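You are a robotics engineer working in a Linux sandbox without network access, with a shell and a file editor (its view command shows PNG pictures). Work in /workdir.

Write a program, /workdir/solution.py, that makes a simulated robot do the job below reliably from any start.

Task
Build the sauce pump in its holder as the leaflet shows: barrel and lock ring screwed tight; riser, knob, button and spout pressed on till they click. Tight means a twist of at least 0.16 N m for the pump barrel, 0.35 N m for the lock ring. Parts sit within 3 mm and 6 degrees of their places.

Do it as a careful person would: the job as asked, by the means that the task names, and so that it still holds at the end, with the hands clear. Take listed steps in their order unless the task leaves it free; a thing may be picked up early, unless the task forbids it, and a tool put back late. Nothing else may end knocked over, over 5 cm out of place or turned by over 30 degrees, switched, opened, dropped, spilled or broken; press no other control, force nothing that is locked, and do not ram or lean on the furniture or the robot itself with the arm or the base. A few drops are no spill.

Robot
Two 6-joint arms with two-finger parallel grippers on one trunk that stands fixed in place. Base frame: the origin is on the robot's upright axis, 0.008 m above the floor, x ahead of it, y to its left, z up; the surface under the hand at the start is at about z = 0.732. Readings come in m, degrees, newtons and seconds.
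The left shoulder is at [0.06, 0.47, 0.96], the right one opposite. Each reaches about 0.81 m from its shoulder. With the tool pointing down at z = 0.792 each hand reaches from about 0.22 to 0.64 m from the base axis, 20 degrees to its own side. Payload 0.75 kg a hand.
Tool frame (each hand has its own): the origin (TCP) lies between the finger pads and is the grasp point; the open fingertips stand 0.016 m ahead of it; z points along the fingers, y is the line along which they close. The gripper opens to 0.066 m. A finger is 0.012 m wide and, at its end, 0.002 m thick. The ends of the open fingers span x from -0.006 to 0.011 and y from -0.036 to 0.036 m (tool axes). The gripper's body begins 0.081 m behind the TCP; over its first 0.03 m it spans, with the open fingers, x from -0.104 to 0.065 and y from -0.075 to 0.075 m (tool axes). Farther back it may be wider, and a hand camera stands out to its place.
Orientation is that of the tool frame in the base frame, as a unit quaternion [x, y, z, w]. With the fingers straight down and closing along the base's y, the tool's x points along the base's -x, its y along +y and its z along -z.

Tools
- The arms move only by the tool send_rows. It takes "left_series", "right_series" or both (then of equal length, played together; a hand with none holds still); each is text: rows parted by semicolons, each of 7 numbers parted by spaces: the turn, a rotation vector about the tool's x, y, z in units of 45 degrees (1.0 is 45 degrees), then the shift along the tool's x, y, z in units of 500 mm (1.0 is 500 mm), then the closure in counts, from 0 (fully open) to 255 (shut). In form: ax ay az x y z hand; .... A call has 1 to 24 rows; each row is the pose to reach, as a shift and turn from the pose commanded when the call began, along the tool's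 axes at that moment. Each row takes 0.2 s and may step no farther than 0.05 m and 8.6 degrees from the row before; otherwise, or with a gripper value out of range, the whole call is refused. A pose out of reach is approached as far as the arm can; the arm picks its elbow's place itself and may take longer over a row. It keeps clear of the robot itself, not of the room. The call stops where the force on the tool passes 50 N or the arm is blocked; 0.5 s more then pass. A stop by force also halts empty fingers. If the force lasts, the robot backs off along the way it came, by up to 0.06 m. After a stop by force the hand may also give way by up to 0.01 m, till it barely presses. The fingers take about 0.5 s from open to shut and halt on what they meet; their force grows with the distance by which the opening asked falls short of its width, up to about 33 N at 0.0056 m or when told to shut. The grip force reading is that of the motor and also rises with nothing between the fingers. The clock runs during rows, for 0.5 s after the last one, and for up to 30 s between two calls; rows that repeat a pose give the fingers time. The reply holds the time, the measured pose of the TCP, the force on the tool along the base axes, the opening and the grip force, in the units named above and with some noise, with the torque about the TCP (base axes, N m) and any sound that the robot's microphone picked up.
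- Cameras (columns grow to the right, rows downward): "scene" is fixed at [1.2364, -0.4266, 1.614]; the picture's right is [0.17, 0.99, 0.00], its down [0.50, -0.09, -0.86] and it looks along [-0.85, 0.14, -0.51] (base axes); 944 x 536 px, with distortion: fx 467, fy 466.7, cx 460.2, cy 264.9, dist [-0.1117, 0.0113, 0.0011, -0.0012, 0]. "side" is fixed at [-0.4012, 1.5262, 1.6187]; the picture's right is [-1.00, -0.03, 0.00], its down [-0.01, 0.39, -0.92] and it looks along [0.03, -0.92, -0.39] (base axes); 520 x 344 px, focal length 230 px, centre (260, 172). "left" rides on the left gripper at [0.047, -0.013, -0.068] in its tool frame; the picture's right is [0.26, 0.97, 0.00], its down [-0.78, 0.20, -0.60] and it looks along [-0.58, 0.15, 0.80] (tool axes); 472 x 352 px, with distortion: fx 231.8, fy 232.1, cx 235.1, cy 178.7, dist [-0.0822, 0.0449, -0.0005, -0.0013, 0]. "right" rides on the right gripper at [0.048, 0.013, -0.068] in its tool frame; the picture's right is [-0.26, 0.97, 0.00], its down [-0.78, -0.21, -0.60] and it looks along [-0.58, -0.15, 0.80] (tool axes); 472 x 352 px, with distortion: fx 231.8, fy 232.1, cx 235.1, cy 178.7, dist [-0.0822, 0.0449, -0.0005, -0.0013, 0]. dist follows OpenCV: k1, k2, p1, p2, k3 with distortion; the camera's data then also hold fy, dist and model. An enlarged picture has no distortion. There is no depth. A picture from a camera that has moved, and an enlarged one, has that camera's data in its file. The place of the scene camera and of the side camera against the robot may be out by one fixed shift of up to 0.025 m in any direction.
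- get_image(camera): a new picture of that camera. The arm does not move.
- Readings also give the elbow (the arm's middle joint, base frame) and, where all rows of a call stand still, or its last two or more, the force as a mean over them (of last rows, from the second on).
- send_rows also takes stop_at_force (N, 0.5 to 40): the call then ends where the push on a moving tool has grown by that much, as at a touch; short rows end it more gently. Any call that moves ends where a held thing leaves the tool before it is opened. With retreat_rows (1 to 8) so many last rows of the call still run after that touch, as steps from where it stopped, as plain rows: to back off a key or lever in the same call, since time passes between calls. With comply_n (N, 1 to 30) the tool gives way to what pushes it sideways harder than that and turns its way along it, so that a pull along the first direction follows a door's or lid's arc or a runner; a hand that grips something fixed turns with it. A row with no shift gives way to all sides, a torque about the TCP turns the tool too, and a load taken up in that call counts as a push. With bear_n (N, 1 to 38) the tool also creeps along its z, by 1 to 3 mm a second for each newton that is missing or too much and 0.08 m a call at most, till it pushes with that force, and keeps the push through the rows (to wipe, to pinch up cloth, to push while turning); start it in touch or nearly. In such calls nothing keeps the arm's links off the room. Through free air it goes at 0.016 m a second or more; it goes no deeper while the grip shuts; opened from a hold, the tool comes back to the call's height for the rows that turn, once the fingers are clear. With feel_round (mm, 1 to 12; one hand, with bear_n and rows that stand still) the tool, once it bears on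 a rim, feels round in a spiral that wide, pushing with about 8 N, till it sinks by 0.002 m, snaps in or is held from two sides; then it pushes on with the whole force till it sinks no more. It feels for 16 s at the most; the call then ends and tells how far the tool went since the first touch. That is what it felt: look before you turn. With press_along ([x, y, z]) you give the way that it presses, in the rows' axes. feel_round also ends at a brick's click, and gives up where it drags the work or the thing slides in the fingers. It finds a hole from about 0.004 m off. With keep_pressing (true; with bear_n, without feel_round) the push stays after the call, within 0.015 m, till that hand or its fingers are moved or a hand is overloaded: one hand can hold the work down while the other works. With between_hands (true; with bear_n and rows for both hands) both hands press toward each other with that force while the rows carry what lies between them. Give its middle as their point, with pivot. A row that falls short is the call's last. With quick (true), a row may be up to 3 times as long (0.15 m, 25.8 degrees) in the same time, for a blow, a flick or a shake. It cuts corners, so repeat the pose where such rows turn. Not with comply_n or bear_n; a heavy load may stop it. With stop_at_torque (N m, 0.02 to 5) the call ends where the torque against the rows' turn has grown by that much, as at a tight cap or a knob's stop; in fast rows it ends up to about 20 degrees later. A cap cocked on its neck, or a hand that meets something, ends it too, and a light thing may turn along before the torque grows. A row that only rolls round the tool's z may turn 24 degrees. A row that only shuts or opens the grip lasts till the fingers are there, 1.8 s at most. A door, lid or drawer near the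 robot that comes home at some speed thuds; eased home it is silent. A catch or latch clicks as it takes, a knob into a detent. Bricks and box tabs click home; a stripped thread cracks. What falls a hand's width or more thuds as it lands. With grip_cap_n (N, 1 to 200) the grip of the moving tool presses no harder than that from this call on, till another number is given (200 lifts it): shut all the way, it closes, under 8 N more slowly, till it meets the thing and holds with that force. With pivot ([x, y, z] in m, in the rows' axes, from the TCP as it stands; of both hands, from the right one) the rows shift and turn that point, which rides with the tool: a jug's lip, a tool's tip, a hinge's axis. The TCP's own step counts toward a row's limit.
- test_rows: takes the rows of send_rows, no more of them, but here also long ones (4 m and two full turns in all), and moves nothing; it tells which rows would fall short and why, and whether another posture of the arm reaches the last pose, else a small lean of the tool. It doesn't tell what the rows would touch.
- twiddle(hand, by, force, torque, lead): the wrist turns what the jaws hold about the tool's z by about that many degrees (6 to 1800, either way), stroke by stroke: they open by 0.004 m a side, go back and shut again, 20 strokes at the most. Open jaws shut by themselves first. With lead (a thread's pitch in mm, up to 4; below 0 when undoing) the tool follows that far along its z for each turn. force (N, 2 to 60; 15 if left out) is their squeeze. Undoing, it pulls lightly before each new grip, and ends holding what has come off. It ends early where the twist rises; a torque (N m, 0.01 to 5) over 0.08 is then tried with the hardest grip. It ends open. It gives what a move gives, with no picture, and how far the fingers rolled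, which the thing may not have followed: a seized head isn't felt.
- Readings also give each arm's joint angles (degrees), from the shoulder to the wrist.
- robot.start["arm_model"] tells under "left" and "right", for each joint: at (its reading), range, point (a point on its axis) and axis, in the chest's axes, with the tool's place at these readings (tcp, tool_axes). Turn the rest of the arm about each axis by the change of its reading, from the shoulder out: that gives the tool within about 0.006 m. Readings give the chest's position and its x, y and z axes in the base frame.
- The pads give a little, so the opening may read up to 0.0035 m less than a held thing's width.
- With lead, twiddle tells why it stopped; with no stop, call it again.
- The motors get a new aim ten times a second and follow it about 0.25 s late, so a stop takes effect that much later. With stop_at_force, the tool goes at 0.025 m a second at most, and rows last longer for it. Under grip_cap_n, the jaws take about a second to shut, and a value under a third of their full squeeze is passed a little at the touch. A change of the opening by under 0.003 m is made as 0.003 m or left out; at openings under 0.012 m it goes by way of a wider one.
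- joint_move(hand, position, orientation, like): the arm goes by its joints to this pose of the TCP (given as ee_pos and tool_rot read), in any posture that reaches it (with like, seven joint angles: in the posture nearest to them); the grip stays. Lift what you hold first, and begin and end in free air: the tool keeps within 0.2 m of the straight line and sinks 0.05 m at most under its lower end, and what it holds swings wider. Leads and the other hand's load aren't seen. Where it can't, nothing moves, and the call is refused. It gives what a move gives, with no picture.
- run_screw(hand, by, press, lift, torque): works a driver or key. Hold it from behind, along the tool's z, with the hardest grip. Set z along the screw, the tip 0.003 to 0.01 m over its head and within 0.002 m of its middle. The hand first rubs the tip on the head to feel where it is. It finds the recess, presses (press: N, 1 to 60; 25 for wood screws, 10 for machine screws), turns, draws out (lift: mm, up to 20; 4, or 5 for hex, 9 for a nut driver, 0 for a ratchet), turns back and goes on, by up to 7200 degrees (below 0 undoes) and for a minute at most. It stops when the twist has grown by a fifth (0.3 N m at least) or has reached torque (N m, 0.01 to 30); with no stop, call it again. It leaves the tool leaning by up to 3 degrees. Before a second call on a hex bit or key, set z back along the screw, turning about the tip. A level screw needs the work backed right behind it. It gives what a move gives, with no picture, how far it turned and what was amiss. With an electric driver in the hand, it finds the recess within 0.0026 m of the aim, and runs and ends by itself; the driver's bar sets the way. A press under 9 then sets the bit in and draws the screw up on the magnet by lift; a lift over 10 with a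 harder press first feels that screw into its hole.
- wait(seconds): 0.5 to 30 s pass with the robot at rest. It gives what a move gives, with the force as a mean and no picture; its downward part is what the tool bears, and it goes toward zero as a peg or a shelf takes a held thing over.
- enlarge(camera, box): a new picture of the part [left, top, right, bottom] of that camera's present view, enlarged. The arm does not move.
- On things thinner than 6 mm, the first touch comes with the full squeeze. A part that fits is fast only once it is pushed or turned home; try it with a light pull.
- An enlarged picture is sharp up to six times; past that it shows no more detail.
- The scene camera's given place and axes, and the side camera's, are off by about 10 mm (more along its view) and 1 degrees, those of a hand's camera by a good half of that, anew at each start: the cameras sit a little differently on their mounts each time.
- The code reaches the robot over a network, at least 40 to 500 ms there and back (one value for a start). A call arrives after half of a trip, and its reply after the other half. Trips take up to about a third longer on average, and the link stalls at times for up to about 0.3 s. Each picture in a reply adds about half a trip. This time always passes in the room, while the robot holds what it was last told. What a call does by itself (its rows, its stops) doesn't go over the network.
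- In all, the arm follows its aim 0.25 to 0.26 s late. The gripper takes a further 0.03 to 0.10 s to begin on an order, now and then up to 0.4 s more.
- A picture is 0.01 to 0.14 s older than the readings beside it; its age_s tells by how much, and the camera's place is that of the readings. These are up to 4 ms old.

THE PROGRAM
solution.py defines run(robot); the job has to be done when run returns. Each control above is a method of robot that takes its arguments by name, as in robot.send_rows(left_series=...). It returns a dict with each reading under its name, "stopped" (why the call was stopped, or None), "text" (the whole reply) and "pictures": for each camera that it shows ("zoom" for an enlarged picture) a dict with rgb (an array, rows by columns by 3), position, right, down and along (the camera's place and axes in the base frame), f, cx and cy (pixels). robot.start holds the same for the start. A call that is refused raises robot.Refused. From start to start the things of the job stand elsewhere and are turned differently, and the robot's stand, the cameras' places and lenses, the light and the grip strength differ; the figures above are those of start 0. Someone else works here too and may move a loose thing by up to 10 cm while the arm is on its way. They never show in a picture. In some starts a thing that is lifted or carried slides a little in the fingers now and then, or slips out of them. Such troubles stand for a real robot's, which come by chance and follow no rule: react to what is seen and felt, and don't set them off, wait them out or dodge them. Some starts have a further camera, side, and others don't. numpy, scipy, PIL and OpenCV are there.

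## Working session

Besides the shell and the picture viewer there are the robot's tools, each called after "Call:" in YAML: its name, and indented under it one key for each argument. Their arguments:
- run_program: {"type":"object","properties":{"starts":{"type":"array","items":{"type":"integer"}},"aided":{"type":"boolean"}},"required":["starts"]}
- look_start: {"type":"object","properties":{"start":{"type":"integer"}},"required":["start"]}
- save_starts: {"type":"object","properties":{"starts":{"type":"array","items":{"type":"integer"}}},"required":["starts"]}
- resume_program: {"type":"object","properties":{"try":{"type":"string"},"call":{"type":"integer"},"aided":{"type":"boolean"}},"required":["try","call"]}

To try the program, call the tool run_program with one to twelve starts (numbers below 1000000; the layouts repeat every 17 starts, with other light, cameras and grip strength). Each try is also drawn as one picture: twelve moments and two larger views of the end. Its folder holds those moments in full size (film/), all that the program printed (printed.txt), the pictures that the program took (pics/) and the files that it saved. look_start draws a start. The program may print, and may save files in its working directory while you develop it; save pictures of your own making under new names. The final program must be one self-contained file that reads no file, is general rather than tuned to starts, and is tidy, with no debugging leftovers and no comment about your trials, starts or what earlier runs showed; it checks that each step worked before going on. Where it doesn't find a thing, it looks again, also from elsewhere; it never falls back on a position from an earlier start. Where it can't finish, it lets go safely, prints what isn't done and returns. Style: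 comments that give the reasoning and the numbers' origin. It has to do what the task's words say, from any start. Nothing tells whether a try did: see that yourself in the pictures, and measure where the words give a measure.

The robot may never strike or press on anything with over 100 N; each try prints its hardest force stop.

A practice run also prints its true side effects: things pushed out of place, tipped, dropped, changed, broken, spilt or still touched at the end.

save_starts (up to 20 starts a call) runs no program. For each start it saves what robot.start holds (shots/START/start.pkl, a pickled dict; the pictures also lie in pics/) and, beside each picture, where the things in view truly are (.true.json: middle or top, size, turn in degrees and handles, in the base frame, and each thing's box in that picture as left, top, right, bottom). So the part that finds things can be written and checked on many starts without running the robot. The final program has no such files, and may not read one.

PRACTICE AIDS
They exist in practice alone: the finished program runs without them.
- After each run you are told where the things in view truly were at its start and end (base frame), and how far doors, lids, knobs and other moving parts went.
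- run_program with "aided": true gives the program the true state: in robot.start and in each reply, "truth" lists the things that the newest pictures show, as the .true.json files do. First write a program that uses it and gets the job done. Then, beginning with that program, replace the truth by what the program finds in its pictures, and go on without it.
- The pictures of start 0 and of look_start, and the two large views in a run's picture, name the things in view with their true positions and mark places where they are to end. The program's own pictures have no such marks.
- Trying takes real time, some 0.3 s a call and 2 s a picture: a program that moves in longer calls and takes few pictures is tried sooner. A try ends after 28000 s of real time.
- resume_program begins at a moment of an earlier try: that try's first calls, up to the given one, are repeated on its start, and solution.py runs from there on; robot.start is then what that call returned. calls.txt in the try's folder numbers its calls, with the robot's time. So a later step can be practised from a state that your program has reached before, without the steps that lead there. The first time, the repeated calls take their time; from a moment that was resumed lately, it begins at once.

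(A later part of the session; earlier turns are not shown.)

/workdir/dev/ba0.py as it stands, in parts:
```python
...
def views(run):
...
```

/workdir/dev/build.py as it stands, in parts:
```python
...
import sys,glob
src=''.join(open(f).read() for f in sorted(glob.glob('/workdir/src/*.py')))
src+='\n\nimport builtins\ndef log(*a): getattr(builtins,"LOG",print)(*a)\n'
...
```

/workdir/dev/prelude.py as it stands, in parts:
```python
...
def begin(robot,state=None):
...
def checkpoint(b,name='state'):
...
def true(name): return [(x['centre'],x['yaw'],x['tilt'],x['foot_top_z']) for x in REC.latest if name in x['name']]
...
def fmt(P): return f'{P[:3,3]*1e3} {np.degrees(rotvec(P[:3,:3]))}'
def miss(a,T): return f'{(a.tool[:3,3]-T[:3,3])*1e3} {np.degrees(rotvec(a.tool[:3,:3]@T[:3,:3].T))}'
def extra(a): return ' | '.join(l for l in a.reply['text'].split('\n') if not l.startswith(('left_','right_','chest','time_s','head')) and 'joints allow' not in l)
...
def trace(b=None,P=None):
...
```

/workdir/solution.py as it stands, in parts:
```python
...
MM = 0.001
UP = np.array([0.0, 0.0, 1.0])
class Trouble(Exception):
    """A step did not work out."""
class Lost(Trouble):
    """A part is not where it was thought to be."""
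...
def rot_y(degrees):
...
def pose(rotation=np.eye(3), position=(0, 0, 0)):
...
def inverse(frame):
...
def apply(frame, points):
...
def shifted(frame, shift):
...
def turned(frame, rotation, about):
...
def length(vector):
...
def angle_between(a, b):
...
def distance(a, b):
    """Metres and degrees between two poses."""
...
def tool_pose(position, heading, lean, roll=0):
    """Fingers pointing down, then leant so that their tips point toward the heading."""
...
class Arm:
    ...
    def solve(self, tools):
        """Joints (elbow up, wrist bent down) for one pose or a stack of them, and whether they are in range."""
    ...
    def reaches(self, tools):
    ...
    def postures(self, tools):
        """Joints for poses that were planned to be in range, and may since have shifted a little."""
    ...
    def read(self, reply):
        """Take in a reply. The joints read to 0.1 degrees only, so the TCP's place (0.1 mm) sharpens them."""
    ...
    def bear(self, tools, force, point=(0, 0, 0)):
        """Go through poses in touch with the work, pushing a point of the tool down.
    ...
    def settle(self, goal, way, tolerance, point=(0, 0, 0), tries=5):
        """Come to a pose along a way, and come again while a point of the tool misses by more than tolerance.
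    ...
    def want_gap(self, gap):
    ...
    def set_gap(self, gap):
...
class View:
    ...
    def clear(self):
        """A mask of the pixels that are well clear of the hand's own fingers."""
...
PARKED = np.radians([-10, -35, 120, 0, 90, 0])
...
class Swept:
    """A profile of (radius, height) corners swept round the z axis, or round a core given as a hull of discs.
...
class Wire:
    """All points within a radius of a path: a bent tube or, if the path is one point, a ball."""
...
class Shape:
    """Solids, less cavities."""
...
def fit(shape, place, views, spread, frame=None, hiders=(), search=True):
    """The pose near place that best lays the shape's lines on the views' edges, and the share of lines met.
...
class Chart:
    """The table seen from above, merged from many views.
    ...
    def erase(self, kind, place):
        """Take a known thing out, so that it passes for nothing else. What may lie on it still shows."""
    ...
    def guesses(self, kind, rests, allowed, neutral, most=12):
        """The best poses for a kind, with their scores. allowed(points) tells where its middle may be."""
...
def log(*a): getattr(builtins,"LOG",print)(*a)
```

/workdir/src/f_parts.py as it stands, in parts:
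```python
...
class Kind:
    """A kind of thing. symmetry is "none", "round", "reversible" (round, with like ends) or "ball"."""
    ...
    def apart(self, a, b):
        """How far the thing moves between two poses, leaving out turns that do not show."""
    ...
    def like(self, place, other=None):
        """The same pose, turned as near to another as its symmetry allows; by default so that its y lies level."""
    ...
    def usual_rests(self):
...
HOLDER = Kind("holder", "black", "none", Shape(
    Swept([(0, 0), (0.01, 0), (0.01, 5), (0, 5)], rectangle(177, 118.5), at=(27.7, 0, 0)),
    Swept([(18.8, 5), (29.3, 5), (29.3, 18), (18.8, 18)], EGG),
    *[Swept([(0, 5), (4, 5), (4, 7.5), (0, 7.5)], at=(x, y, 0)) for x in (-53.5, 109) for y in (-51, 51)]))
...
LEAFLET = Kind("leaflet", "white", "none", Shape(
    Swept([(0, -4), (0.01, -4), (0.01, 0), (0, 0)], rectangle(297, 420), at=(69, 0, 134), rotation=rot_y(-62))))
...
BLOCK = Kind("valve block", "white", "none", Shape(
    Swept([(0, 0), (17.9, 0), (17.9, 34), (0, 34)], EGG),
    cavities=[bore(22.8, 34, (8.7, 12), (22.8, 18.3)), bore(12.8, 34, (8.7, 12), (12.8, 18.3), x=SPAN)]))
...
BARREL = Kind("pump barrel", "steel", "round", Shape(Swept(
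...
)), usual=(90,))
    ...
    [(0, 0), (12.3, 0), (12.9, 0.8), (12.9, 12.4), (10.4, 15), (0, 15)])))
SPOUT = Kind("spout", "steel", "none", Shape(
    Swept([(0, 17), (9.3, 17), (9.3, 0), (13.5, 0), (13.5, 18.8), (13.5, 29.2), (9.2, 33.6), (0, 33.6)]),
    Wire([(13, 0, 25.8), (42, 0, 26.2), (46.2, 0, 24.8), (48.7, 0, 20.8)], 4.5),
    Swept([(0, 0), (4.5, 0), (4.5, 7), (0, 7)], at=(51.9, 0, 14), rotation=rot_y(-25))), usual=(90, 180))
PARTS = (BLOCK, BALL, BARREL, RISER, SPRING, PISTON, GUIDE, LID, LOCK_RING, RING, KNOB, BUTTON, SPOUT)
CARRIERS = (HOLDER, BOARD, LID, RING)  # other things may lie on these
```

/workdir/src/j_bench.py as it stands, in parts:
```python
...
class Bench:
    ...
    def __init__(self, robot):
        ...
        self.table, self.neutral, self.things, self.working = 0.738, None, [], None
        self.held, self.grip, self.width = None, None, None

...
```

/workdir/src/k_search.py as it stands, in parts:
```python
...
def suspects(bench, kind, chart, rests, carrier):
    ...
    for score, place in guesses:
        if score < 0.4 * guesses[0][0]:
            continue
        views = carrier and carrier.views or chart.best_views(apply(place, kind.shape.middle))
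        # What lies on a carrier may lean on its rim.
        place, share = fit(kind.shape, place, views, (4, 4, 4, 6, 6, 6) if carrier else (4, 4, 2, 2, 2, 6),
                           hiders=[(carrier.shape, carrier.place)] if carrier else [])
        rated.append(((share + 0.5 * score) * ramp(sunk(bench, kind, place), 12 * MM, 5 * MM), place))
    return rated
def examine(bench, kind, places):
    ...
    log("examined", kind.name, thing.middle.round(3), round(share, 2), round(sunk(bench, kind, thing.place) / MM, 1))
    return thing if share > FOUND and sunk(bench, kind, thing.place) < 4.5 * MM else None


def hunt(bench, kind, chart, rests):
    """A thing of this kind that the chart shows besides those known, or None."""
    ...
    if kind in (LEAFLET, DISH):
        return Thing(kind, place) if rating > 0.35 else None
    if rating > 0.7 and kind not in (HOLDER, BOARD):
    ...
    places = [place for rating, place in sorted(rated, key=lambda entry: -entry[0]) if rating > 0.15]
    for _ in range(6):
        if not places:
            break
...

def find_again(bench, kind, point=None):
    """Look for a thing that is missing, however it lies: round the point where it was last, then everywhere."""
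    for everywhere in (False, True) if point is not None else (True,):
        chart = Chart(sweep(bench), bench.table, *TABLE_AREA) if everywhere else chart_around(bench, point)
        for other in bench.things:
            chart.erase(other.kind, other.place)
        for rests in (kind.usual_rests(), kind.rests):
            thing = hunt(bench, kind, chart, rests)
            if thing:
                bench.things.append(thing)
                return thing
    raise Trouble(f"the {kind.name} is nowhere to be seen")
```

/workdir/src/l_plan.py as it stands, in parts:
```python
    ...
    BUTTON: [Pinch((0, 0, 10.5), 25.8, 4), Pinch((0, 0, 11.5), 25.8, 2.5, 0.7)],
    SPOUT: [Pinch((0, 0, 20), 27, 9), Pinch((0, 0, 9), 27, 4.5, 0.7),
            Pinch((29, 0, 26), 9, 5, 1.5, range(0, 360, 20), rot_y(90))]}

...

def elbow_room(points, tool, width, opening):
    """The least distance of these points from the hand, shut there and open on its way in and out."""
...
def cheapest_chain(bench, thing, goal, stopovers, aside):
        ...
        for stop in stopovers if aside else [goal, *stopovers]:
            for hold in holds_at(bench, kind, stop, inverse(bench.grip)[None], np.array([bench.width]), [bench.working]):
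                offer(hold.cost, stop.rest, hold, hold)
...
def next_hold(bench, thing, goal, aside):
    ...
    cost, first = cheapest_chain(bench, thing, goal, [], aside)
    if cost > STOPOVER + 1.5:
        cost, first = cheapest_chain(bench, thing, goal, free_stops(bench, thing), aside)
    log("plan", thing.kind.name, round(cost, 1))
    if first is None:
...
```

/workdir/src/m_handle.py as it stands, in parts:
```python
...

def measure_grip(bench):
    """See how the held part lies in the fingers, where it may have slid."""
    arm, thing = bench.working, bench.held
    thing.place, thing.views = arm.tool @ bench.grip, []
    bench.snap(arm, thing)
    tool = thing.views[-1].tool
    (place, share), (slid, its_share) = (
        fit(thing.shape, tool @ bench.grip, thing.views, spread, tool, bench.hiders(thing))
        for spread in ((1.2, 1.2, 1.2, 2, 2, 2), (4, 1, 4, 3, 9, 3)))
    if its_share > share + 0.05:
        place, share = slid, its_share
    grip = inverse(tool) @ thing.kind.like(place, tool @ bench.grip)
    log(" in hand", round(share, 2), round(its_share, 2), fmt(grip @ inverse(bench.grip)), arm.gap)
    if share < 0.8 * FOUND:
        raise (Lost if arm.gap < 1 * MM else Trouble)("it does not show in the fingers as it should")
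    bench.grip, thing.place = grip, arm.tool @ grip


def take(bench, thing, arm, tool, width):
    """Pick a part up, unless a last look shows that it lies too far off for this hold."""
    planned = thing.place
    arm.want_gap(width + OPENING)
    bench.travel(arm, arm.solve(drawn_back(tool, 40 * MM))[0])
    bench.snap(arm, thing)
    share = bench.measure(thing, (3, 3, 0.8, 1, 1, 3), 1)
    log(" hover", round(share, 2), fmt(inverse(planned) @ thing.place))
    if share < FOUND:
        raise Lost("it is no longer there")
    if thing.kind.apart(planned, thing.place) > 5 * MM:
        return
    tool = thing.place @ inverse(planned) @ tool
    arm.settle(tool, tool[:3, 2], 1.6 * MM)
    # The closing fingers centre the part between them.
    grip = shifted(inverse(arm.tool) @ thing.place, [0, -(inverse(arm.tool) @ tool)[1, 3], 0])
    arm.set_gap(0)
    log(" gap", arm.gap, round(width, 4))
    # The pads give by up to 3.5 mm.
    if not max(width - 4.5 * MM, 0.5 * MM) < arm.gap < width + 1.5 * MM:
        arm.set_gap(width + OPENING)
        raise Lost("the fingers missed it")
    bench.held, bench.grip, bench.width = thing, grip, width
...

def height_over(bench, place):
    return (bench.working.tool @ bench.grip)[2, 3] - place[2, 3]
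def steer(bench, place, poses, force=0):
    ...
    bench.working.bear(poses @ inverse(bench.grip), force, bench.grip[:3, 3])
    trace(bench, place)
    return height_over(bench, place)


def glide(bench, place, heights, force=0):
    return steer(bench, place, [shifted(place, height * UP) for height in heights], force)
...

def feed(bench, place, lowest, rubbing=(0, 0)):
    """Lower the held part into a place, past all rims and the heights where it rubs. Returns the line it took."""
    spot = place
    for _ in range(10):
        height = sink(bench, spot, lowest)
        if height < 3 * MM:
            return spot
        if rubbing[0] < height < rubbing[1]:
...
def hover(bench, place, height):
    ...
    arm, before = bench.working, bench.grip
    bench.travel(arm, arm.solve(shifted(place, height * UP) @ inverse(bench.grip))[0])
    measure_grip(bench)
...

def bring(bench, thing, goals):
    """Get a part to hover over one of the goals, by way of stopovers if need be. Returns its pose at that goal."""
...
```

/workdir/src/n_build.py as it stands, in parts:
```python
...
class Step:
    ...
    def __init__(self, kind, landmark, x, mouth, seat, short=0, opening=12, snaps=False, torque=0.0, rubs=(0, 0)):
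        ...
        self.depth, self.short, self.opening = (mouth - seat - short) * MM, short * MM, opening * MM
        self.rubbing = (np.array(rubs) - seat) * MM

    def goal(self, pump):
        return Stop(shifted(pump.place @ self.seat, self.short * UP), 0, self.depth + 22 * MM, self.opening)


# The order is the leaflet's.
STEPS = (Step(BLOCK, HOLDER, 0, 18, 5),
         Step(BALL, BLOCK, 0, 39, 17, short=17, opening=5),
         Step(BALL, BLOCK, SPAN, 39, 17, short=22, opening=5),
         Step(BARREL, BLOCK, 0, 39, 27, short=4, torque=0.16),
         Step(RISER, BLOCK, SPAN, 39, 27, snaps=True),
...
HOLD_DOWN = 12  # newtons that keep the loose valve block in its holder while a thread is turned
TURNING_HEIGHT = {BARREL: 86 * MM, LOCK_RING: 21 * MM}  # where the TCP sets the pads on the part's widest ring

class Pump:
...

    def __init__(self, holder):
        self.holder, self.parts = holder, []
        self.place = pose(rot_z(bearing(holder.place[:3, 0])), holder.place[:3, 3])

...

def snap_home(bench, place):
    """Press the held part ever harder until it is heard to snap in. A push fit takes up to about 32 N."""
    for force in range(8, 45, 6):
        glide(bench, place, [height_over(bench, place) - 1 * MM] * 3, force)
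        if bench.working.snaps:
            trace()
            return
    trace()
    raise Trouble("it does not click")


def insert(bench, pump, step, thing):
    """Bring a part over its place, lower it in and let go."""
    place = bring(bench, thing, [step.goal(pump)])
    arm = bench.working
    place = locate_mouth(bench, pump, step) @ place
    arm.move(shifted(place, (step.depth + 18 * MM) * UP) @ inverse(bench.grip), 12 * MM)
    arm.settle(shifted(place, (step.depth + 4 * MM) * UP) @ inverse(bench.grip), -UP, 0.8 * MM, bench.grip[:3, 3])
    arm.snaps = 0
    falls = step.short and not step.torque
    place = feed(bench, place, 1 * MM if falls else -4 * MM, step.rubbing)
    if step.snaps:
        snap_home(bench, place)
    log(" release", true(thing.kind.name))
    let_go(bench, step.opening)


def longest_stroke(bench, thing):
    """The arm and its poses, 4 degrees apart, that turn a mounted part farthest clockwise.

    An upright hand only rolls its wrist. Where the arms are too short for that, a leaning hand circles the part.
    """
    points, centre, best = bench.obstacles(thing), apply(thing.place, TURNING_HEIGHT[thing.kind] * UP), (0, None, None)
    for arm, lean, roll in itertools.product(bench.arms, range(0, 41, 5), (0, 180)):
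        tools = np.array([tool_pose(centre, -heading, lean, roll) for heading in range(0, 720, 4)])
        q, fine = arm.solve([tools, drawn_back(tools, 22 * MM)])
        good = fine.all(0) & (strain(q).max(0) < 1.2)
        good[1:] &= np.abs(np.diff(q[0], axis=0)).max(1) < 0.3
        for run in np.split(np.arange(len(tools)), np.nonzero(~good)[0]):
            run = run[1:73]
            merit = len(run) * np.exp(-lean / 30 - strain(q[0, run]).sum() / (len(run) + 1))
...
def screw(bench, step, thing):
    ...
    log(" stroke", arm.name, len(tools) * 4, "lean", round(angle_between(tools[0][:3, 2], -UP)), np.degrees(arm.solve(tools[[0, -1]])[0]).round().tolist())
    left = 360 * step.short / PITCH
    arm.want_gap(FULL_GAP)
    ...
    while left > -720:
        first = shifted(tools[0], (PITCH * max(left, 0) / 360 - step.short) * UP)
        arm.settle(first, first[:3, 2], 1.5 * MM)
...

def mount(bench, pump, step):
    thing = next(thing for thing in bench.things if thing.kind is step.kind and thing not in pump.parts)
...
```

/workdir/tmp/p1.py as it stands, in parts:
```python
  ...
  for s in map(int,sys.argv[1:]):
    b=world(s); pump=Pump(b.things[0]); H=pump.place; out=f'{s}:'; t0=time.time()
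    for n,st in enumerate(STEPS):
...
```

View /workdir/tmp/sp3.png

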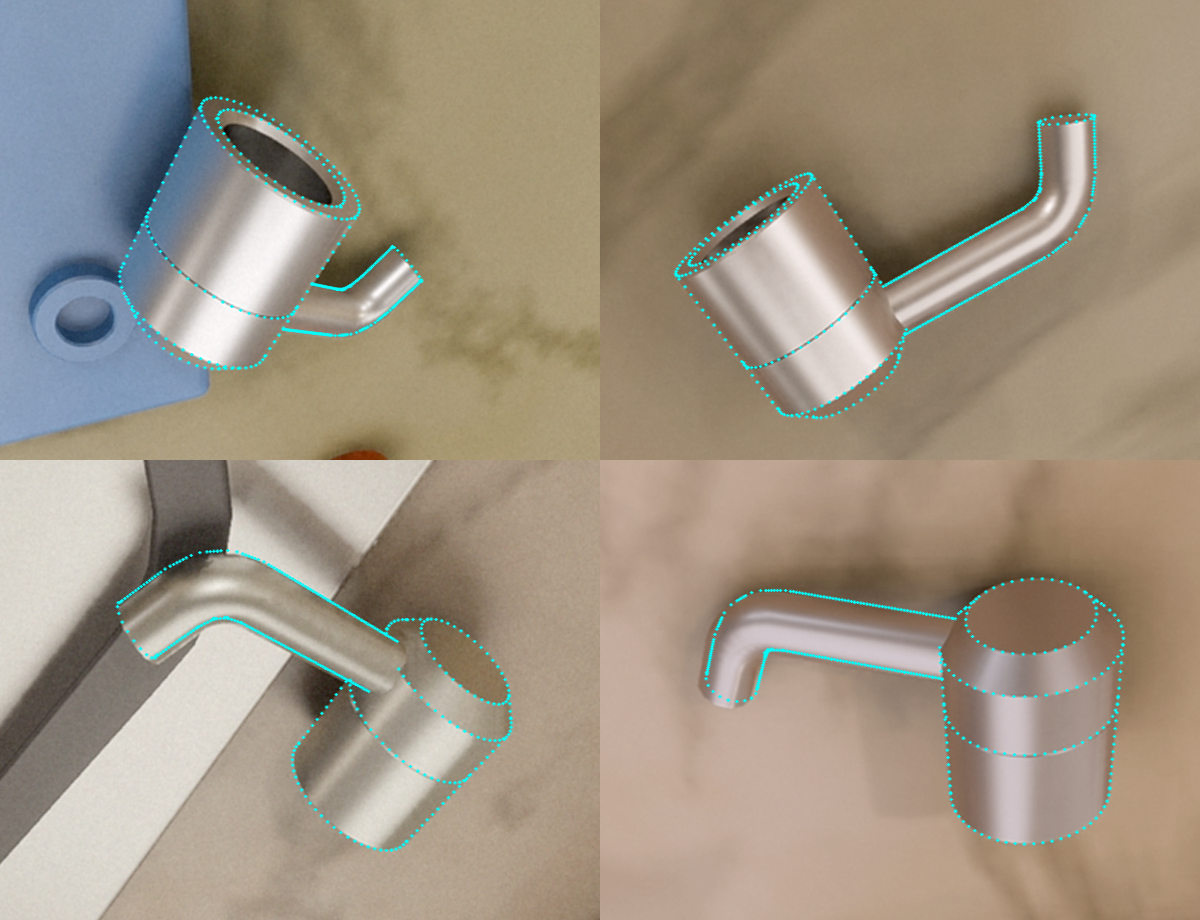

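```bash
cd /workdir && python3 - <<'E'
def sub(p,*pairs):
    p='/workdir/src/'+p; s=open(p).read()
    for a,b in pairs:
        if isinstance(a,tuple): i=s.index(a[0]); j=s.index(a[1],i) if a[1] else len(s); s=s[:i]+b+s[j:]
        else: assert a in s,(p,a); s=s.replace(a,b)
    open(p,'w').write(s)
import inspect
open('/workdir/dev/ed.py','w').write('''def sub(p,*pairs):
    p='/workdir/src/'+p if '/' not in p else '/workdir/'+p; s=open(p).read()
    for a,b in pairs:
        if isinstance(a,tuple): i=s.index(a[0]); j=s.index(a[1],i) if a[1] else len(s); s=s[:i]+b+s[j:]
        else: assert a in s,(p,a); s=s.replace(a,b)
    open(p,'w').write(s)
''')
sub('f_parts.py',(('SPOUT = Kind','PARTS ='),'''SPOUT = Kind("spout", "steel", "none", Shape(
    Swept([(0, 18), (9.3, 18), (9.3, 1.7), (10.8, 0), (13.4, 0), (13.4, 18), (13.4, 28.1), (9.4, 32.1), (0, 32.1)]),
    Wire([(12, 0, 25.3), (39.7, 0, 27.9), (43.4, 0, 27.6), (46.4, 0, 25.9), (48.6, 0, 22.8), (52, 0, 15.4)], 4.4),
    cavities=[Swept([(0, -6), (7.4, -6), (4.5, 0), (0, 0)], at=(52, 0, 15.4), rotation=rot_y(-25))]), usual=(90, 180))
'''))
sub('l_plan.py',("Pinch((0, 0, 20), 27, 9), Pinch((0, 0, 9), 27, 4.5","Pinch((0, 0, 19), 26.8, 9), Pinch((0, 0, 9), 26.8, 4.5"),("Pinch((29, 0, 26), 9, 5","Pinch((29, 0, 26.9), 8.8, 5"))
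sub('k_search.py',
('''        if score < 0.4 * guesses[0][0]:
            continue
''','''        if score < 0.4 * guesses[0][0] or kind is LEAFLET and place[0, 0] < 0.5:
            continue
'''),
('''        # What lies on a carrier may lean on its rim.
        place, share = fit(kind.shape, place, views, (4, 4, 4, 6, 6, 6) if carrier else (4, 4, 2, 2, 2, 6),
                           hiders=[(carrier.shape, carrier.place)] if carrier else [])
''','''        # What lies on a carrier may lean on its rim.
        spread = (4, 4, 4, 6, 6, 6) if carrier else (4, 4, 2, 2, 2, 6) if kind in PARTS else (4, 4, 1, 0.3, 0.3, 3)
        place, share = fit(kind.shape, place, views, spread, hiders=[(carrier.shape, carrier.place)] if carrier else [])
'''),
(('    return thing if share > FOUND and','def hunt'),'''    known = any(other.kind is kind and length(other.middle - thing.middle) < 6 * MM for other in bench.things)
    fitting = sunk(bench, kind, thing.place) < min(4.5 * MM, 0.18 * kind.shape.radius)
    return thing if share > FOUND and fitting and not known else None


'''),
("if rating > 0.35 else None","if rating > 0.55 else None"),
("    for _ in range(6):\n        if not places","    for _ in range(10):\n        if not places"),
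(('def find_again',None),'''def find_again(bench, kind, point=None):
    """Look for a thing that is missing, however it lies: round the point where it was last, then everywhere."""
    for everywhere in (False, True) if point is not None else (True,):
        chart = Chart(sweep(bench), bench.table, *TABLE_AREA) if everywhere else chart_around(bench, point)
        for other in bench.things:
            if other.place[2, 3] < bench.table + Chart.CEILING:
                chart.erase(other.kind, other.place)
        for rests in (kind.usual_rests(), kind.rests):
            thing = hunt(bench, kind, chart, rests)
            if thing:
                return thing
    raise Trouble(f"the {kind.name} is nowhere to be seen")
'''))
sub('m_handle.py',
(('def measure_grip','def height_over'),'''def measure_grip(bench):
    """See how the held part lies in the fingers, where it may have slid or swung round."""
    arm, thing = bench.working, bench.held
    thing.place, thing.views = arm.tool @ bench.grip, []
    bench.snap(arm, thing)
    tool, best = thing.views[-1].tool, (0.7 * FOUND, bench.grip)
    for swing, spread, doubt in [(0, (1.2, 1.2, 1.2, 2, 2, 2), 0)] + [(swing, (4, 1, 4, 3, 9, 3), 0.05)
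                                                                      for swing in (0, -20, 20, -40, 40, -60, 60)]:
        if swing and best[0] > FOUND:
            break
        guess = tool @ turned(bench.grip, rot_y(swing), np.array([PAD_X, 0, TIP_Z / 2]))
        place, share = fit(thing.shape, guess, thing.views, spread, tool, bench.hiders(thing))
        if share - doubt > best[0]:
            best = share - doubt, inverse(tool) @ thing.kind.like(place, tool @ bench.grip)
    log(" in hand", round(best[0], 2), fmt(best[1] @ inverse(bench.grip)), arm.gap)
    if best[1] is bench.grip and not holds(arm, bench.width):
        raise Lost("it is no longer in the fingers")
    bench.grip, thing.place = best[1], arm.tool @ best[1]


def holds(arm, width):
    """Whether the fingers have shut on something of this width. The pads give by up to 3.5 mm."""
    return max(width - 4.5 * MM, 0.5 * MM) < arm.gap < width + 1.5 * MM


def take(bench, thing, hold, lift):
    """Pick a part up, unless a last look shows that it lies too far off for this hold."""
    arm, planned = hold.arm, thing.place
    arm.want_gap(hold.width + hold.stop.opening)
    bench.travel(arm, arm.postures(drawn_back(hold.tool, 40 * MM)))
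    bench.snap(arm, thing)
    share = bench.measure(thing, (3, 3, 0.8, 1, 1, 3), 1)
    log(" hover", round(share, 2), fmt(inverse(planned) @ thing.place))
    if share < FOUND:
        raise Lost("it is no longer there")
    if thing.kind.apart(planned, thing.place) > 5 * MM:
        return
    tool = thing.place @ inverse(planned) @ hold.tool
    arm.settle(tool, tool[:3, 2], 1.6 * MM)
    # The closing fingers centre the part between them.
    grip = shifted(inverse(arm.tool) @ thing.place, [0, -(inverse(arm.tool) @ tool)[1, 3], 0])
    arm.set_gap(0)
    log(" gap", arm.gap, round(hold.width, 4))
    if not holds(arm, hold.width):
        raise Lost("the fingers missed it")
    bench.held, bench.grip, bench.width, bench.origin = thing, grip, hold.width, thing.place
    arm.move(shifted(arm.tool, lift * UP), 10 * MM)
    measure_grip(bench)


'''),
('''    trace(bench, place)
    return height_over''','''    trace(bench, place)
    # The valve block tips out of its holder if the pump is pushed aside.
    if length((bench.working.tool @ bench.grip - place)[:2, 3]) > 6 * MM:
        raise Trouble("it is pushed aside")
    return height_over'''),
('''    bench.travel(arm, arm.solve(shifted(place, height * UP) @ inverse(bench.grip))[0])''','''    bench.travel(arm, arm.postures(shifted(place, height * UP) @ inverse(bench.grip)))'''),
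(('def bring',None),'''def put_down(bench, hold):
    """Put the held part on the table, unless it has slid so that the hold is no good. Returns whether it did."""
    thing, place = bench.held, hold.tool @ bench.grip
    if hover(bench, place, hold.stop.lift):
        sink(bench, place, -3 * MM)
        let_go(bench)
        thing.place = thing.kind.like(hold.stop.rest.place)
    return not bench.held


def bring(bench, thing, goal, aside=False):
    """Get a part to hover over the goal, by way of stopovers if need be, and return its pose at the goal.

    With aside, get it only to a stopover.
    """
    for _ in range(12):
        hold = next_hold(bench, thing, goal, aside)
        log("hold", hold.arm.name, "lean", round(angle_between(hold.tool[:3, 2], -UP)), hold.tool[:3, 3],
            "pick" if not bench.held else "goal" if hold.stop is goal else "put", np.degrees(hold.arm.solve(hold.tool)[0]).round())
        if not bench.held:
            # What is stuck part way into the pump has to be lifted straight out.
            offset = goal.place[:3, 3] + goal.lift * UP - thing.place[:3, 3]
            take(bench, thing, hold, max(30 * MM, offset[2] * (length(offset[:2]) < 10 * MM)))
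        elif hold.stop is goal:
            place = hold.tool @ bench.grip
            if hover(bench, place, goal.lift):
                return place
        elif put_down(bench, hold) and aside:
            return thing.place
    raise Trouble("it keeps shifting")


def free_hand(bench):
    """Open the fingers a little and draw them back from whatever they are at."""
    arm, bench.held = bench.working, None
    arm.bear([arm.tool] * 2, 0)
    arm.set_gap(arm.gap + OPENING * (arm.closure == 255))
    if arm.reaches(drawn_back(arm.tool, 30 * MM)):
        arm.move(drawn_back(arm.tool, 30 * MM), 8 * MM)
'''))
sub('j_bench.py',("self.held, self.grip, self.width = None, None, None","self.held = self.grip = self.width = self.origin = None"))
sub('l_plan.py',("free_stops(bench, thing), aside)\n","free_stops(bench, thing) + last_resort, aside)\n"),
("    if cost > STOPOVER + 1.5:\n","    if cost > STOPOVER + 1.5:\n        last_resort = [Stop(bench.origin, 5 * STOPOVER, opening=OPENING / 2)] if bench.held else []\n"))
sub('n_build.py',
(('def snap_home','def longest_stroke'),'''def snap_home(bench, place):
    """Press the held part ever harder until it is heard to snap in, or slides in the fingers."""
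    for force in PRESSES:
        if bench.working.snaps or glide(bench, place, [height_over(bench, place) - 1 * MM] * 3, force) < -5 * MM:
            break
    trace()


def press(bench, step, thing):
    """Press a part home with the tips of the shut fingers."""
    top, points, choices = apply(thing.place, PRESSING_HEIGHT[thing.kind] * UP), bench.obstacles(thing), []
    tip = np.array([PAD_X, 0, TIP_Z])
    for arm, lean, heading in itertools.product(bench.arms, range(0, 46, 5), SPINS):
        tool = tool_pose(top, heading, lean) @ pose(position=-tip)
        q, fine = arm.solve([tool, shifted(tool, 25 * MM * UP)])
        if fine.all() and elbow_room(points, tool, 0, 0) > 2 * MM:
            choices.append(((lean / 25) ** 2 + strain(q).max(), arm, tool))
    if not choices:
        raise Trouble("no hand can press it")
    _, arm, tool = min(choices, key=lambda choice: choice[0])
    arm.want_gap(0)
    bench.travel(arm, arm.postures(shifted(tool, 25 * MM * UP)))
    arm.settle(shifted(tool, 7 * MM * UP), -UP, 1.2 * MM, tip)
    arm.snaps = 0
    for force in (0, 2, 4, *PRESSES):
        if not arm.snaps and length((arm.tool - tool)[:2, 3]) < 5 * MM:
            arm.bear([shifted(tool, (arm.tool[2, 3] - tool[2, 3] - (2 if force < 8 else 1) * MM) * UP)] * 3, force, tip)
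            log(" press", force, miss(arm, tool), arm.force, extra(arm))
    arm.bear([arm.tool] * 2, 0)
    arm.move(shifted(tool, 25 * MM * UP), 8 * MM)
    if not arm.snaps:
        print(f"The {thing.kind.name} was pressed on firmly, but no click was heard.")


def insert(bench, pump, step, thing):
    """Bring a part over its place, lower it in and let go. Returns whether it was heard to snap in."""
    place = bring(bench, thing, step.goal(pump))
    arm = bench.working
    place = locate_mouth(bench, pump, step) @ place
    arm.move(shifted(place, (step.depth + 18 * MM) * UP) @ inverse(bench.grip), 12 * MM)
    arm.settle(shifted(place, (step.depth + 4 * MM) * UP) @ inverse(bench.grip), -UP, 0.8 * MM, bench.grip[:3, 3])
    arm.snaps = 0
    try:
        place = feed(bench, place, 1 * MM if step.short > step.thread else -4 * MM, step.rubbing)
        if step.snaps:
            snap_home(bench, place)
    except Lost:
        raise
    except Trouble:
        trace()
        # A part that grips the rod is left there, as it would draw the piston out.
        height = height_over(bench, place)
        if not (arm.snaps or height < step.rubbing[1]):
            arm.bear([shifted(place, each * UP) @ inverse(bench.grip)
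                      for each in np.linspace(height, step.depth + 18 * MM, 14)], 0)
            raise
    log(" release", true(thing.kind.name))
    let_go(bench, step.opening)
    return arm.snaps > 0


def confirm(bench, pump, step, thing):
    """Look whether a part that was let go has come to its place: from where the hand is, then from elsewhere."""
    expected = thing.kind.like(shifted(pump.place @ step.seat, step.thread * UP))
    for slant in (None, 5, 35):
        thing.place = expected
        if slant:
            bench.look(thing, slant)
        else:
            bench.snap(bench.working, thing)
        share = bench.measure(thing, (1.5, 1.5, 1.5, 2, 2, 2), 1)
        log(" after", round(share, 2), fmt(inverse(expected) @ thing.place), true(thing.kind.name))
        if share > FOUND and step.holds(pump, thing):
            return
    raise Lost("it does not show at its place")


'''),
('''        self.rubbing = (np.array(rubs) - seat) * MM
''','''        self.rubbing, self.thread = (np.array(rubs) - seat) * MM, self.short if torque else 0
'''),
('''self.depth + 22 * MM, self.opening)
''','''self.depth + 22 * MM, self.opening)

    def holds(self, pump, thing):
        """Whether a part sits at this place, or on its thread, as closely as the task asks."""
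        place = shifted(pump.place @ self.seat, self.thread * UP)
        shift, turn = distance(place, self.kind.like(thing.place, place))
        return shift < 3 * MM and turn < 6
'''),
("TURNING_HEIGHT =","PRESSES = range(8, 45, 6)  # newtons; a push fit takes up to about 32\nPRESSING_HEIGHT = {RISER: 109 * MM, KNOB: 18 * MM, BUTTON: 15 * MM, SPOUT: 32 * MM}\nTURNING_HEIGHT ="),
("360 * step.short / PITCH","360 * step.thread / PITCH"),("/ 360 - step.short)","/ 360 - step.thread)"),
(('def mount(',None),'''def find_on_pump(bench, pump, step):
    """A part that sits anywhere on its way into the pump, or None."""
    for height in np.arange(step.thread, step.short + step.depth + 10 * MM, 20 * MM):
        thing = examine(bench, step.kind, [shifted(pump.place @ step.seat, (height + more * MM) * UP) for more in (0, -7, 7)])
        if thing:
            return thing
    return None


def persist(bench, pump, step, thing, action):
    """Carry out an action on a part. If it goes wrong, start over, and first find the part unless it is still held."""
    for tries_left in reversed(range(7)):
        try:
            return action(bench, pump, step, thing)
        except Trouble as trouble:
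            print(f"{thing.kind.name}: {trouble}")
            log("TROUBLE", trouble, true(thing.kind.name), extra(bench.working))
            last = apply(bench.working.tool @ bench.grip, thing.shape.middle) if bench.held else thing.middle
            if isinstance(trouble, Lost) or not bench.held:
                free_hand(bench)
            if not tries_left:
                raise
        if not bench.held:
            bench.things.remove(thing)
            over_pump = length((last - apply(pump.place @ step.seat, thing.shape.middle))[:2]) < 20 * MM
            found = over_pump and find_on_pump(bench, pump, step) or find_again(bench, step.kind, last)
            thing.place, thing.views = found.place, found.views
            bench.things.append(thing)
            log("found", thing.middle, true(thing.kind.name))


def set_aside(bench, pump, step, thing):
    bring(bench, thing, step.goal(pump), aside=True)


def mount(bench, pump, step, thing):
    snapped = False
    if bench.held or not step.holds(pump, thing):
        snapped = insert(bench, pump, step, thing)
        confirm(bench, pump, step, thing)
    thing.place = shifted(pump.place @ step.seat, step.thread * UP)
    if step.snaps and not snapped:
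        press(bench, step, thing)
    if step.torque:
        screw(bench, step, thing)
    thing.place = pump.place @ step.seat
    pump.parts.append(thing)


def carry_out(bench, pump, step):
    """One step of the leaflet, after moving the later parts that it would cover up."""
    def loose(kind):
        return [thing for thing in bench.things if thing.kind is kind and thing not in pump.parts]

    if step.kind in (BLOCK, BARREL, RISER, LID):
        ghost = apply(pump.place @ step.seat, step.kind.shape.skin)
        for later in STEPS[STEPS.index(step) + 1:]:
            for thing in loose(later.kind):
                if in_the_way(bench, ghost, thing):
                    log("ASIDE", thing.kind.name)
                    persist(bench, pump, later, thing, set_aside)
    if not loose(step.kind):
        bench.things.append(find_again(bench, step.kind))
    persist(bench, pump, step, loose(step.kind)[0], mount)


def withdraw(bench):
    """Put down what is still held, and take the hands clear."""
    for _ in range(3):
        if bench.held:
            points = bench.obstacles()
            choices = [hold for stop in free_stops(bench, bench.held) + [Stop(bench.origin, 5 * STOPOVER)] for hold in puts(bench, stop)]
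            if choices:
                put_down(bench, min(choices, key=lambda hold: hold.cost + crowding(points, hold)))
    if bench.working:
        bench.travel(bench.working, PARKED)


def run(robot):
    bench, steps = Bench(robot), list(STEPS)
    try:
        take_stock(bench)
        pump = Pump(bench)
        while steps:
            carry_out(bench, pump, steps[0])
            del steps[0]
    except (Trouble, robot.Refused) as trouble:
        print(f"Stopped: {trouble}. Not done:", ", ".join(step.kind.name for step in steps))
    try:
        withdraw(bench)
    except (Trouble, robot.Refused) as trouble:
        print(f"The hands are not back at rest: {trouble}")
'''),
('''    def __init__(self, holder):
        self.holder, self.parts = holder, []
''','''    def __init__(self, bench):
        if not any(thing.kind is HOLDER for thing in bench.things):
            bench.things.append(find_again(bench, HOLDER))
        self.holder = holder = next(thing for thing in bench.things if thing.kind is HOLDER)
        self.parts = []
'''))
sub('l_plan.py',
('''def elbow_room(''','''def puts(bench, stop):
    """The holds that bring the held part to a stop."""
    return holds_at(bench, bench.held.kind, stop, inverse(bench.grip)[None], np.array([bench.width]), [bench.working])


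def elbow_room('''),
("holds_at(bench, kind, stop, inverse(bench.grip)[None], np.array([bench.width]), [bench.working]):","puts(bench, stop):"))
sub('tmp/p1.py',("Pump(b.things[0])","Pump(b)"))
E
cat > dev/exp_all.py <<'E'
import traceback
RESUME=None
def run(robot):
    t0=time.process_time(); b=begin(robot,RESUME and RESUME[0]); k=RESUME[1] if RESUME else -1; b.__dict__.setdefault('origin',None)
    try:
        if not RESUME: take_stock(b); checkpoint(b,'stock')
        if not hasattr(b,'pump'): b.pump=Pump(b)
        for k in range(max(k,0),len(STEPS)):
            log('STEP',k,STEPS[k].kind.name); carry_out(b,b.pump,STEPS[k]); checkpoint(b,f's{k}')
        k='all'; withdraw(b)
    except Exception as e:
        log(traceback.format_exc()); print('STOP',k,repr(e))
    log('END',k,'cpu',round(time.process_time()-t0),'sim',REC.now)
E
cat > dev/go.sh <<'E'
#!/bin/bash
# dev/go.sh            -> full run;  dev/go.sh 040_start17 s3 -> resume after checkpoint s3 (prints the call number)
cd /workdir
if [ -z "$1" ]; then python3 dev/build.py dev/exp_all.py; exit; fi
n=$([ "$2" = stock ] && echo 0 || echo $(( ${2#s} + 1 )))
sed "s|^RESUME=None|RESUME=('$1/$2.pkl',$n)|" dev/exp_all.py > tmp/exp_res.py; python3 dev/build.py tmp/exp_res.py
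grep "checkpoint $2$" runs/$1/log.txt
E
chmod +x dev/go.sh; dev/go.sh 039_start17 s13; python3 -m pyflakes solution.py 2>/dev/null | head
```

```text
[674] checkpoint s13Traceback (most recent call last):
  File "<stdin>", line 359, in <module>
  File "<stdin>", line 2, in sub
FileNotFoundError: [Errno 2] No such file or directory: '/workdir/src/tmp/p1.py'
```

Call:
resume_program:
  try: "039_start17"
  call: 674
  aided: true

```text
start 17: the program ran to its end; ended at 1761 s after 130 calls; force stops 0; side effects: none; picture: runs/040_start17/film.png
truly, at the start (base frame, m): valve block middle [0.311, 0.306, 0.749], turned 107.0 degrees; valve ball middle [0.617, -0.13, 0.74], turned 30.0 degrees; valve ball middle [0.635, -0.217, 0.74], turned -135.0 degrees; return spring middle [0.582, 0.163, 0.754], turned 159.0 degrees; piston middle [0.398, -0.056, 0.785], turned -65.0 degrees; rod guide middle [0.35, 0.151, 0.744], turned 177.0 degrees; pump lid middle [0.369, -0.186, 0.739], turned -90.0 degrees; portion ring middle [0.447, -0.294, 0.736], turned -92.0 degrees; pump barrel middle [0.31, 0.05, 0.757], turned -131.0 degrees; riser pipe middle [0.59, -0.04, 0.747], turned 12.0 degrees; lock ring middle [0.484, 0.354, 0.743], turned -135.0 degrees; pump knob middle [0.324, -0.052, 0.743], turned -128.0 degrees; colour button middle [0.645, -0.374, 0.739], turned 115.0 degrees; spout middle [0.619, -0.291, 0.746], turned -27.0 degrees; drying board middle [0.553, -0.225, 0.743], turned -86.0 degrees
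truly, at the end (base frame, m): valve block middle [0.473, 0.028, 0.754], turned -89.0 degrees; piston middle [0.472, 0.056, 0.857], turned -120.0 degrees; rod guide middle [0.472, 0.056, 0.862], turned -100.0 degrees; pump lid middle [0.472, 0.034, 0.851], turned -88.0 degrees; pump barrel middle [0.472, 0.056, 0.809], turned 61.0 degrees; riser pipe middle [0.473, -0.01, 0.813], turned -74.0 degrees; lock ring middle [0.472, 0.056, 0.858], turned -155.0 degrees; spout middle [0.475, -0.031, 0.868], turned -87.0 degrees; ham rose middle [0.41, -0.617, 0.744], turned -105.0 degrees; ham rose middle [0.474, -0.613, 0.744], turned 110.0 degrees; ham dish middle [0.475, -0.616, 0.739], turned -88.0 degrees; artichoke quarter middle [0.415, -0.746, 0.742], turned -96.0 degrees
spout: it is no longer there
spout: it does not go in
```

```bash
cd /workdir && grep -v "settle\| gap " $(ls -d runs/*|tail -1)/log.txt | cut -c1-420 | tail -40
```

```text
[680]  in hand 0.47 [-0.98  0.39  0.59] [-1.25  2.33 -1.69] 0.0255
[680] plan spout 6.4
[680] hold right lean 35 [ 0.34 -0.11  0.75] put [  38.   37.  108.   59.   38. -111.]
[683]  in hand 0.42 [-1.2  -0.06  0.69] [-0.89  1.57  0.81] 0.0255
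[690]  path (-0.6 0.9 21.4 F1) (1.2 1.7 16.5 F2) (-0.3 0.4 10.2 F2) (1.0 0.5 3.5 F1) (1.0 1.4 -0.4 F6) (2.0 3.3 -0.6 F11) (2.1 3.1 -0.5 F6)
[693] plan spout 1.2
[693] hold right lean 20 [ 0.33 -0.1   0.76] pick [ 62.  37.  99. -29.  43. -81.]
[695]  hover 0.14 [-1.12  5.41 -0.25] [-0.19  0.15 -6.4 ]
[695] TROUBLE it is no longer there [([0.314, -0.109, 0.749], 157.0, 0, [0.732, 0.765])] 
[712] examined spout [ 0.32 -0.11  0.75] 0.25 -0.1
[716] examined spout [ 0.35 -0.13  0.74] 0.21 3.8
[720] examined spout [ 0.32 -0.11  0.75] 0.54 -0.3
[720] found [ 0.32 -0.11  0.75] [([0.314, -0.109, 0.749], 157.0, 0, [0.732, 0.765])]
[720] plan spout 1.2
[720] hold right lean 19 [ 0.33 -0.11  0.76] pick [ 61.  40.  94. -25.  52. -65.]
[722]  hover 0.49 [ 0.72  0.97 -0.42] [ 0.19 -1.03 -0.34]
[726]  in hand 0.52 [-0.04  0.7   0.6 ] [-0.48  0.58  0.66] 0.0258
[726] plan spout 1.0
[726] hold right lean 20 [ 0.48 -0.01  0.87] goal [ 44.  50.  49.  12.  65. 142.]
[729]  in hand 0.6 [-0.25  0.2  -0.22] [-1.32 -2.02 -0.84] 0.0258
[729]  peek 1.0 0.02
[731]  mouth 0.53 [-0.64  0.31  0.24]
[743]  path (0.5 -1.4 14.0 F-2) (1.3 -0.8 11.3 F2) (0.3 -1.0 7.6 F2) (0.4 -1.2 3.8 F2) (1.0 -0.5 3.5 F4) (1.2 -0.6 3.2 F5)
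[768]  path (0.6 -0.8 3.3 F5) (1.0 -0.9 3.0 F5) (2.6 0.9 3.9 F12) (0.9 0.2 4.5 F7) (2.0 1.0 4.0 F8) (2.0 1.5 4.3 F9) (2.7 0.6 4.0 F11) (2.5 1.8 4.4 F8) (0.9 0.8 4.8 F5) (2.8 0.9 4.4 F7) (1.3 2.0 4.7 F5) (1.1 0.0 4.5 F4) (2.8 1.9 4.1 F10) (1.6 2.0 4.1 F11) (2.9 0.4 4.0 F8) (2.5 2.2 4.4 F7) (0.9 -0.1 4.4 F5) (3.6 0.9 3.8 F11) (1.1 2.0 4.2 F5) (2.1 -0.3 4.0 F8) (2.0 1.6 4.9 F3) (1.0 1.2 4.2 F7) (2.4 -0.4 4.6 F3) (1.0 2.
[768]  path 
[769] TROUBLE it does not go in [([0.475, -0.031, 0.901], -88.0, 1, [0.884, 0.919])] 
[769] plan spout 1.3
[769] hold right lean 22 [ 0.48 -0.01  0.87] goal [ 44.  49.  51.  15.  64. 141.]
[771]  in hand 0.59 [-0.95 -0.02  2.04] [-0.57 -3.34  0.31] 0.0258
[771] plan spout 1.4
[771] hold right lean 25 [ 0.48 -0.01  0.88] goal [ 43.  47.  55.  19.  60. 138.]
[773]  in hand 0.64 [-0.29 -0.04  0.32] [ 0.05 -0.55 -0.09] 0.0258
[773]  peek 1.0 0.04
[775]  mouth 0.57 [-0.56 -0.17  0.2 ]
[792]  path (0.7 1.0 19.0 F1) (0.7 -0.3 15.0 F0) (1.9 0.0 14.6 F10) (0.6 -0.8 12.5 F1) (1.0 -0.3 11.2 F2) (0.7 -0.6 8.0 F2) (0.8 -0.6 5.1 F2) (0.9 -0.4 2.3 F4) (1.4 -0.0 1.4 F5) (1.6 0.3 1.1 F3) (1.2 0.2 1.2 F5)
[798]  path (0.9 -0.2 0.9 F6) (0.8 -0.4 0.7 F12) (0.9 -0.5 0.7 F18) (0.7 -0.6 0.7 F18) (0.5 -0.8 0.2 F22) (0.2 -0.8 -0.5 F27)heard: snap
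[798]  release [([0.474, -0.031, 0.868], -87.0, 0, [0.851, 0.885])]
[802]  after 0.52 [-0.66 -0.37 -0.31] [-0.53  0.84 -0.11] [([0.475, -0.031, 0.868], -87.0, 0, [0.851, 0.885])]
[802] checkpoint s14
[804] END all cpu 21 sim 1761.2
```

View /workdir/runs/040_start17/film.png

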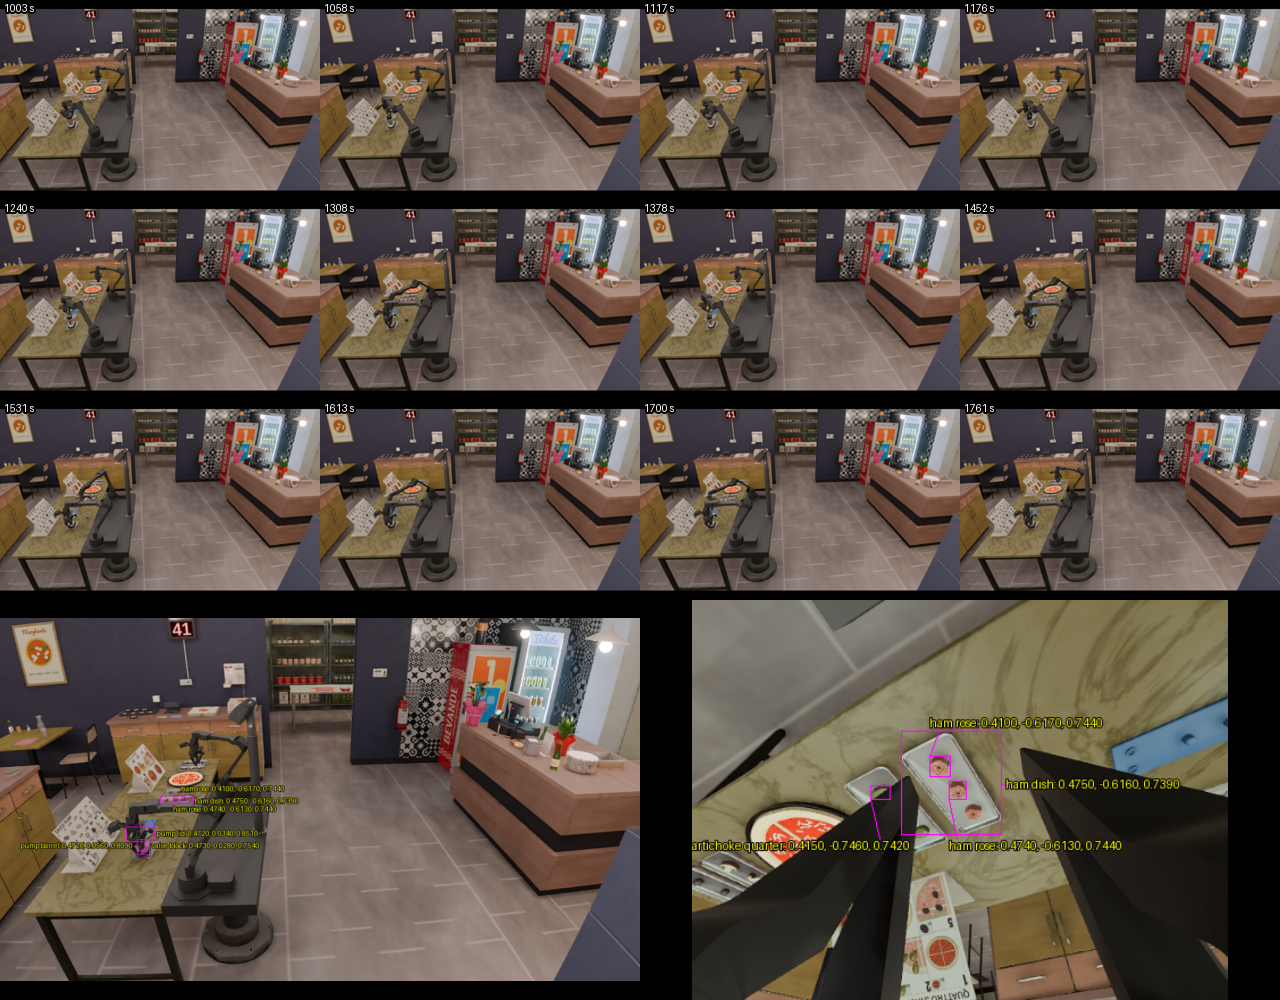

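```bash
cd /workdir && sed -i 's/Pump(b.things\[0\])/Pump(b)/' tmp/p1.py
ls runs/040_start17/film | tail -4
```

```text
08_1531s.png
09_1613s.png
10_1700s.png
11_1761s.png
```

```bash
cd /workdir && python3 - <<'E'
import sys; sys.path.insert(0,'dev')
from ed import sub
sub('m_handle.py',("def feed(bench, place, lowest, rubbing=(0, 0)):","def feed(bench, place, lowest, home, rubbing):"),("        if height < 3 * MM:\n            return spot","        if height < home:\n            return spot"),
('Returns the line it took."""','Returns the line it took.\n\n    It is in once it rests below the height home.\n    """'))
sub('n_build.py',("        place = feed(bench, place, 1 * MM if step.short > step.thread else -4 * MM, step.rubbing)","""        # Heights are known to 2 mm or so. Apart from the button's, no rim is under 7 mm above a part's place.
        lowest, home = (1 if step.short > step.thread else -4) * MM, min(4.5 * MM, 0.6 * step.depth)
        place = feed(bench, place, lowest, home, step.rubbing)"""))
E
cat > dev/sum.sh <<'E'
#!/bin/bash
# dev/sum.sh 041 -> troubles and ends of that batch
for r in /workdir/runs/$1*; do echo "== $(basename $r)"; awk '/ STEP /{s=$4" "$5} /stock .* None|ASIDE|END|Error/{print substr($0,1,150)} /TROUBLE/{print substr($1" "s": "substr($0,index($0,"TROUBLE")+8),1,150)}' $r/log.txt | tail -${2:-12}; done
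E
chmod +x dev/sum.sh; dev/go.sh
```

```text
(no output)
```

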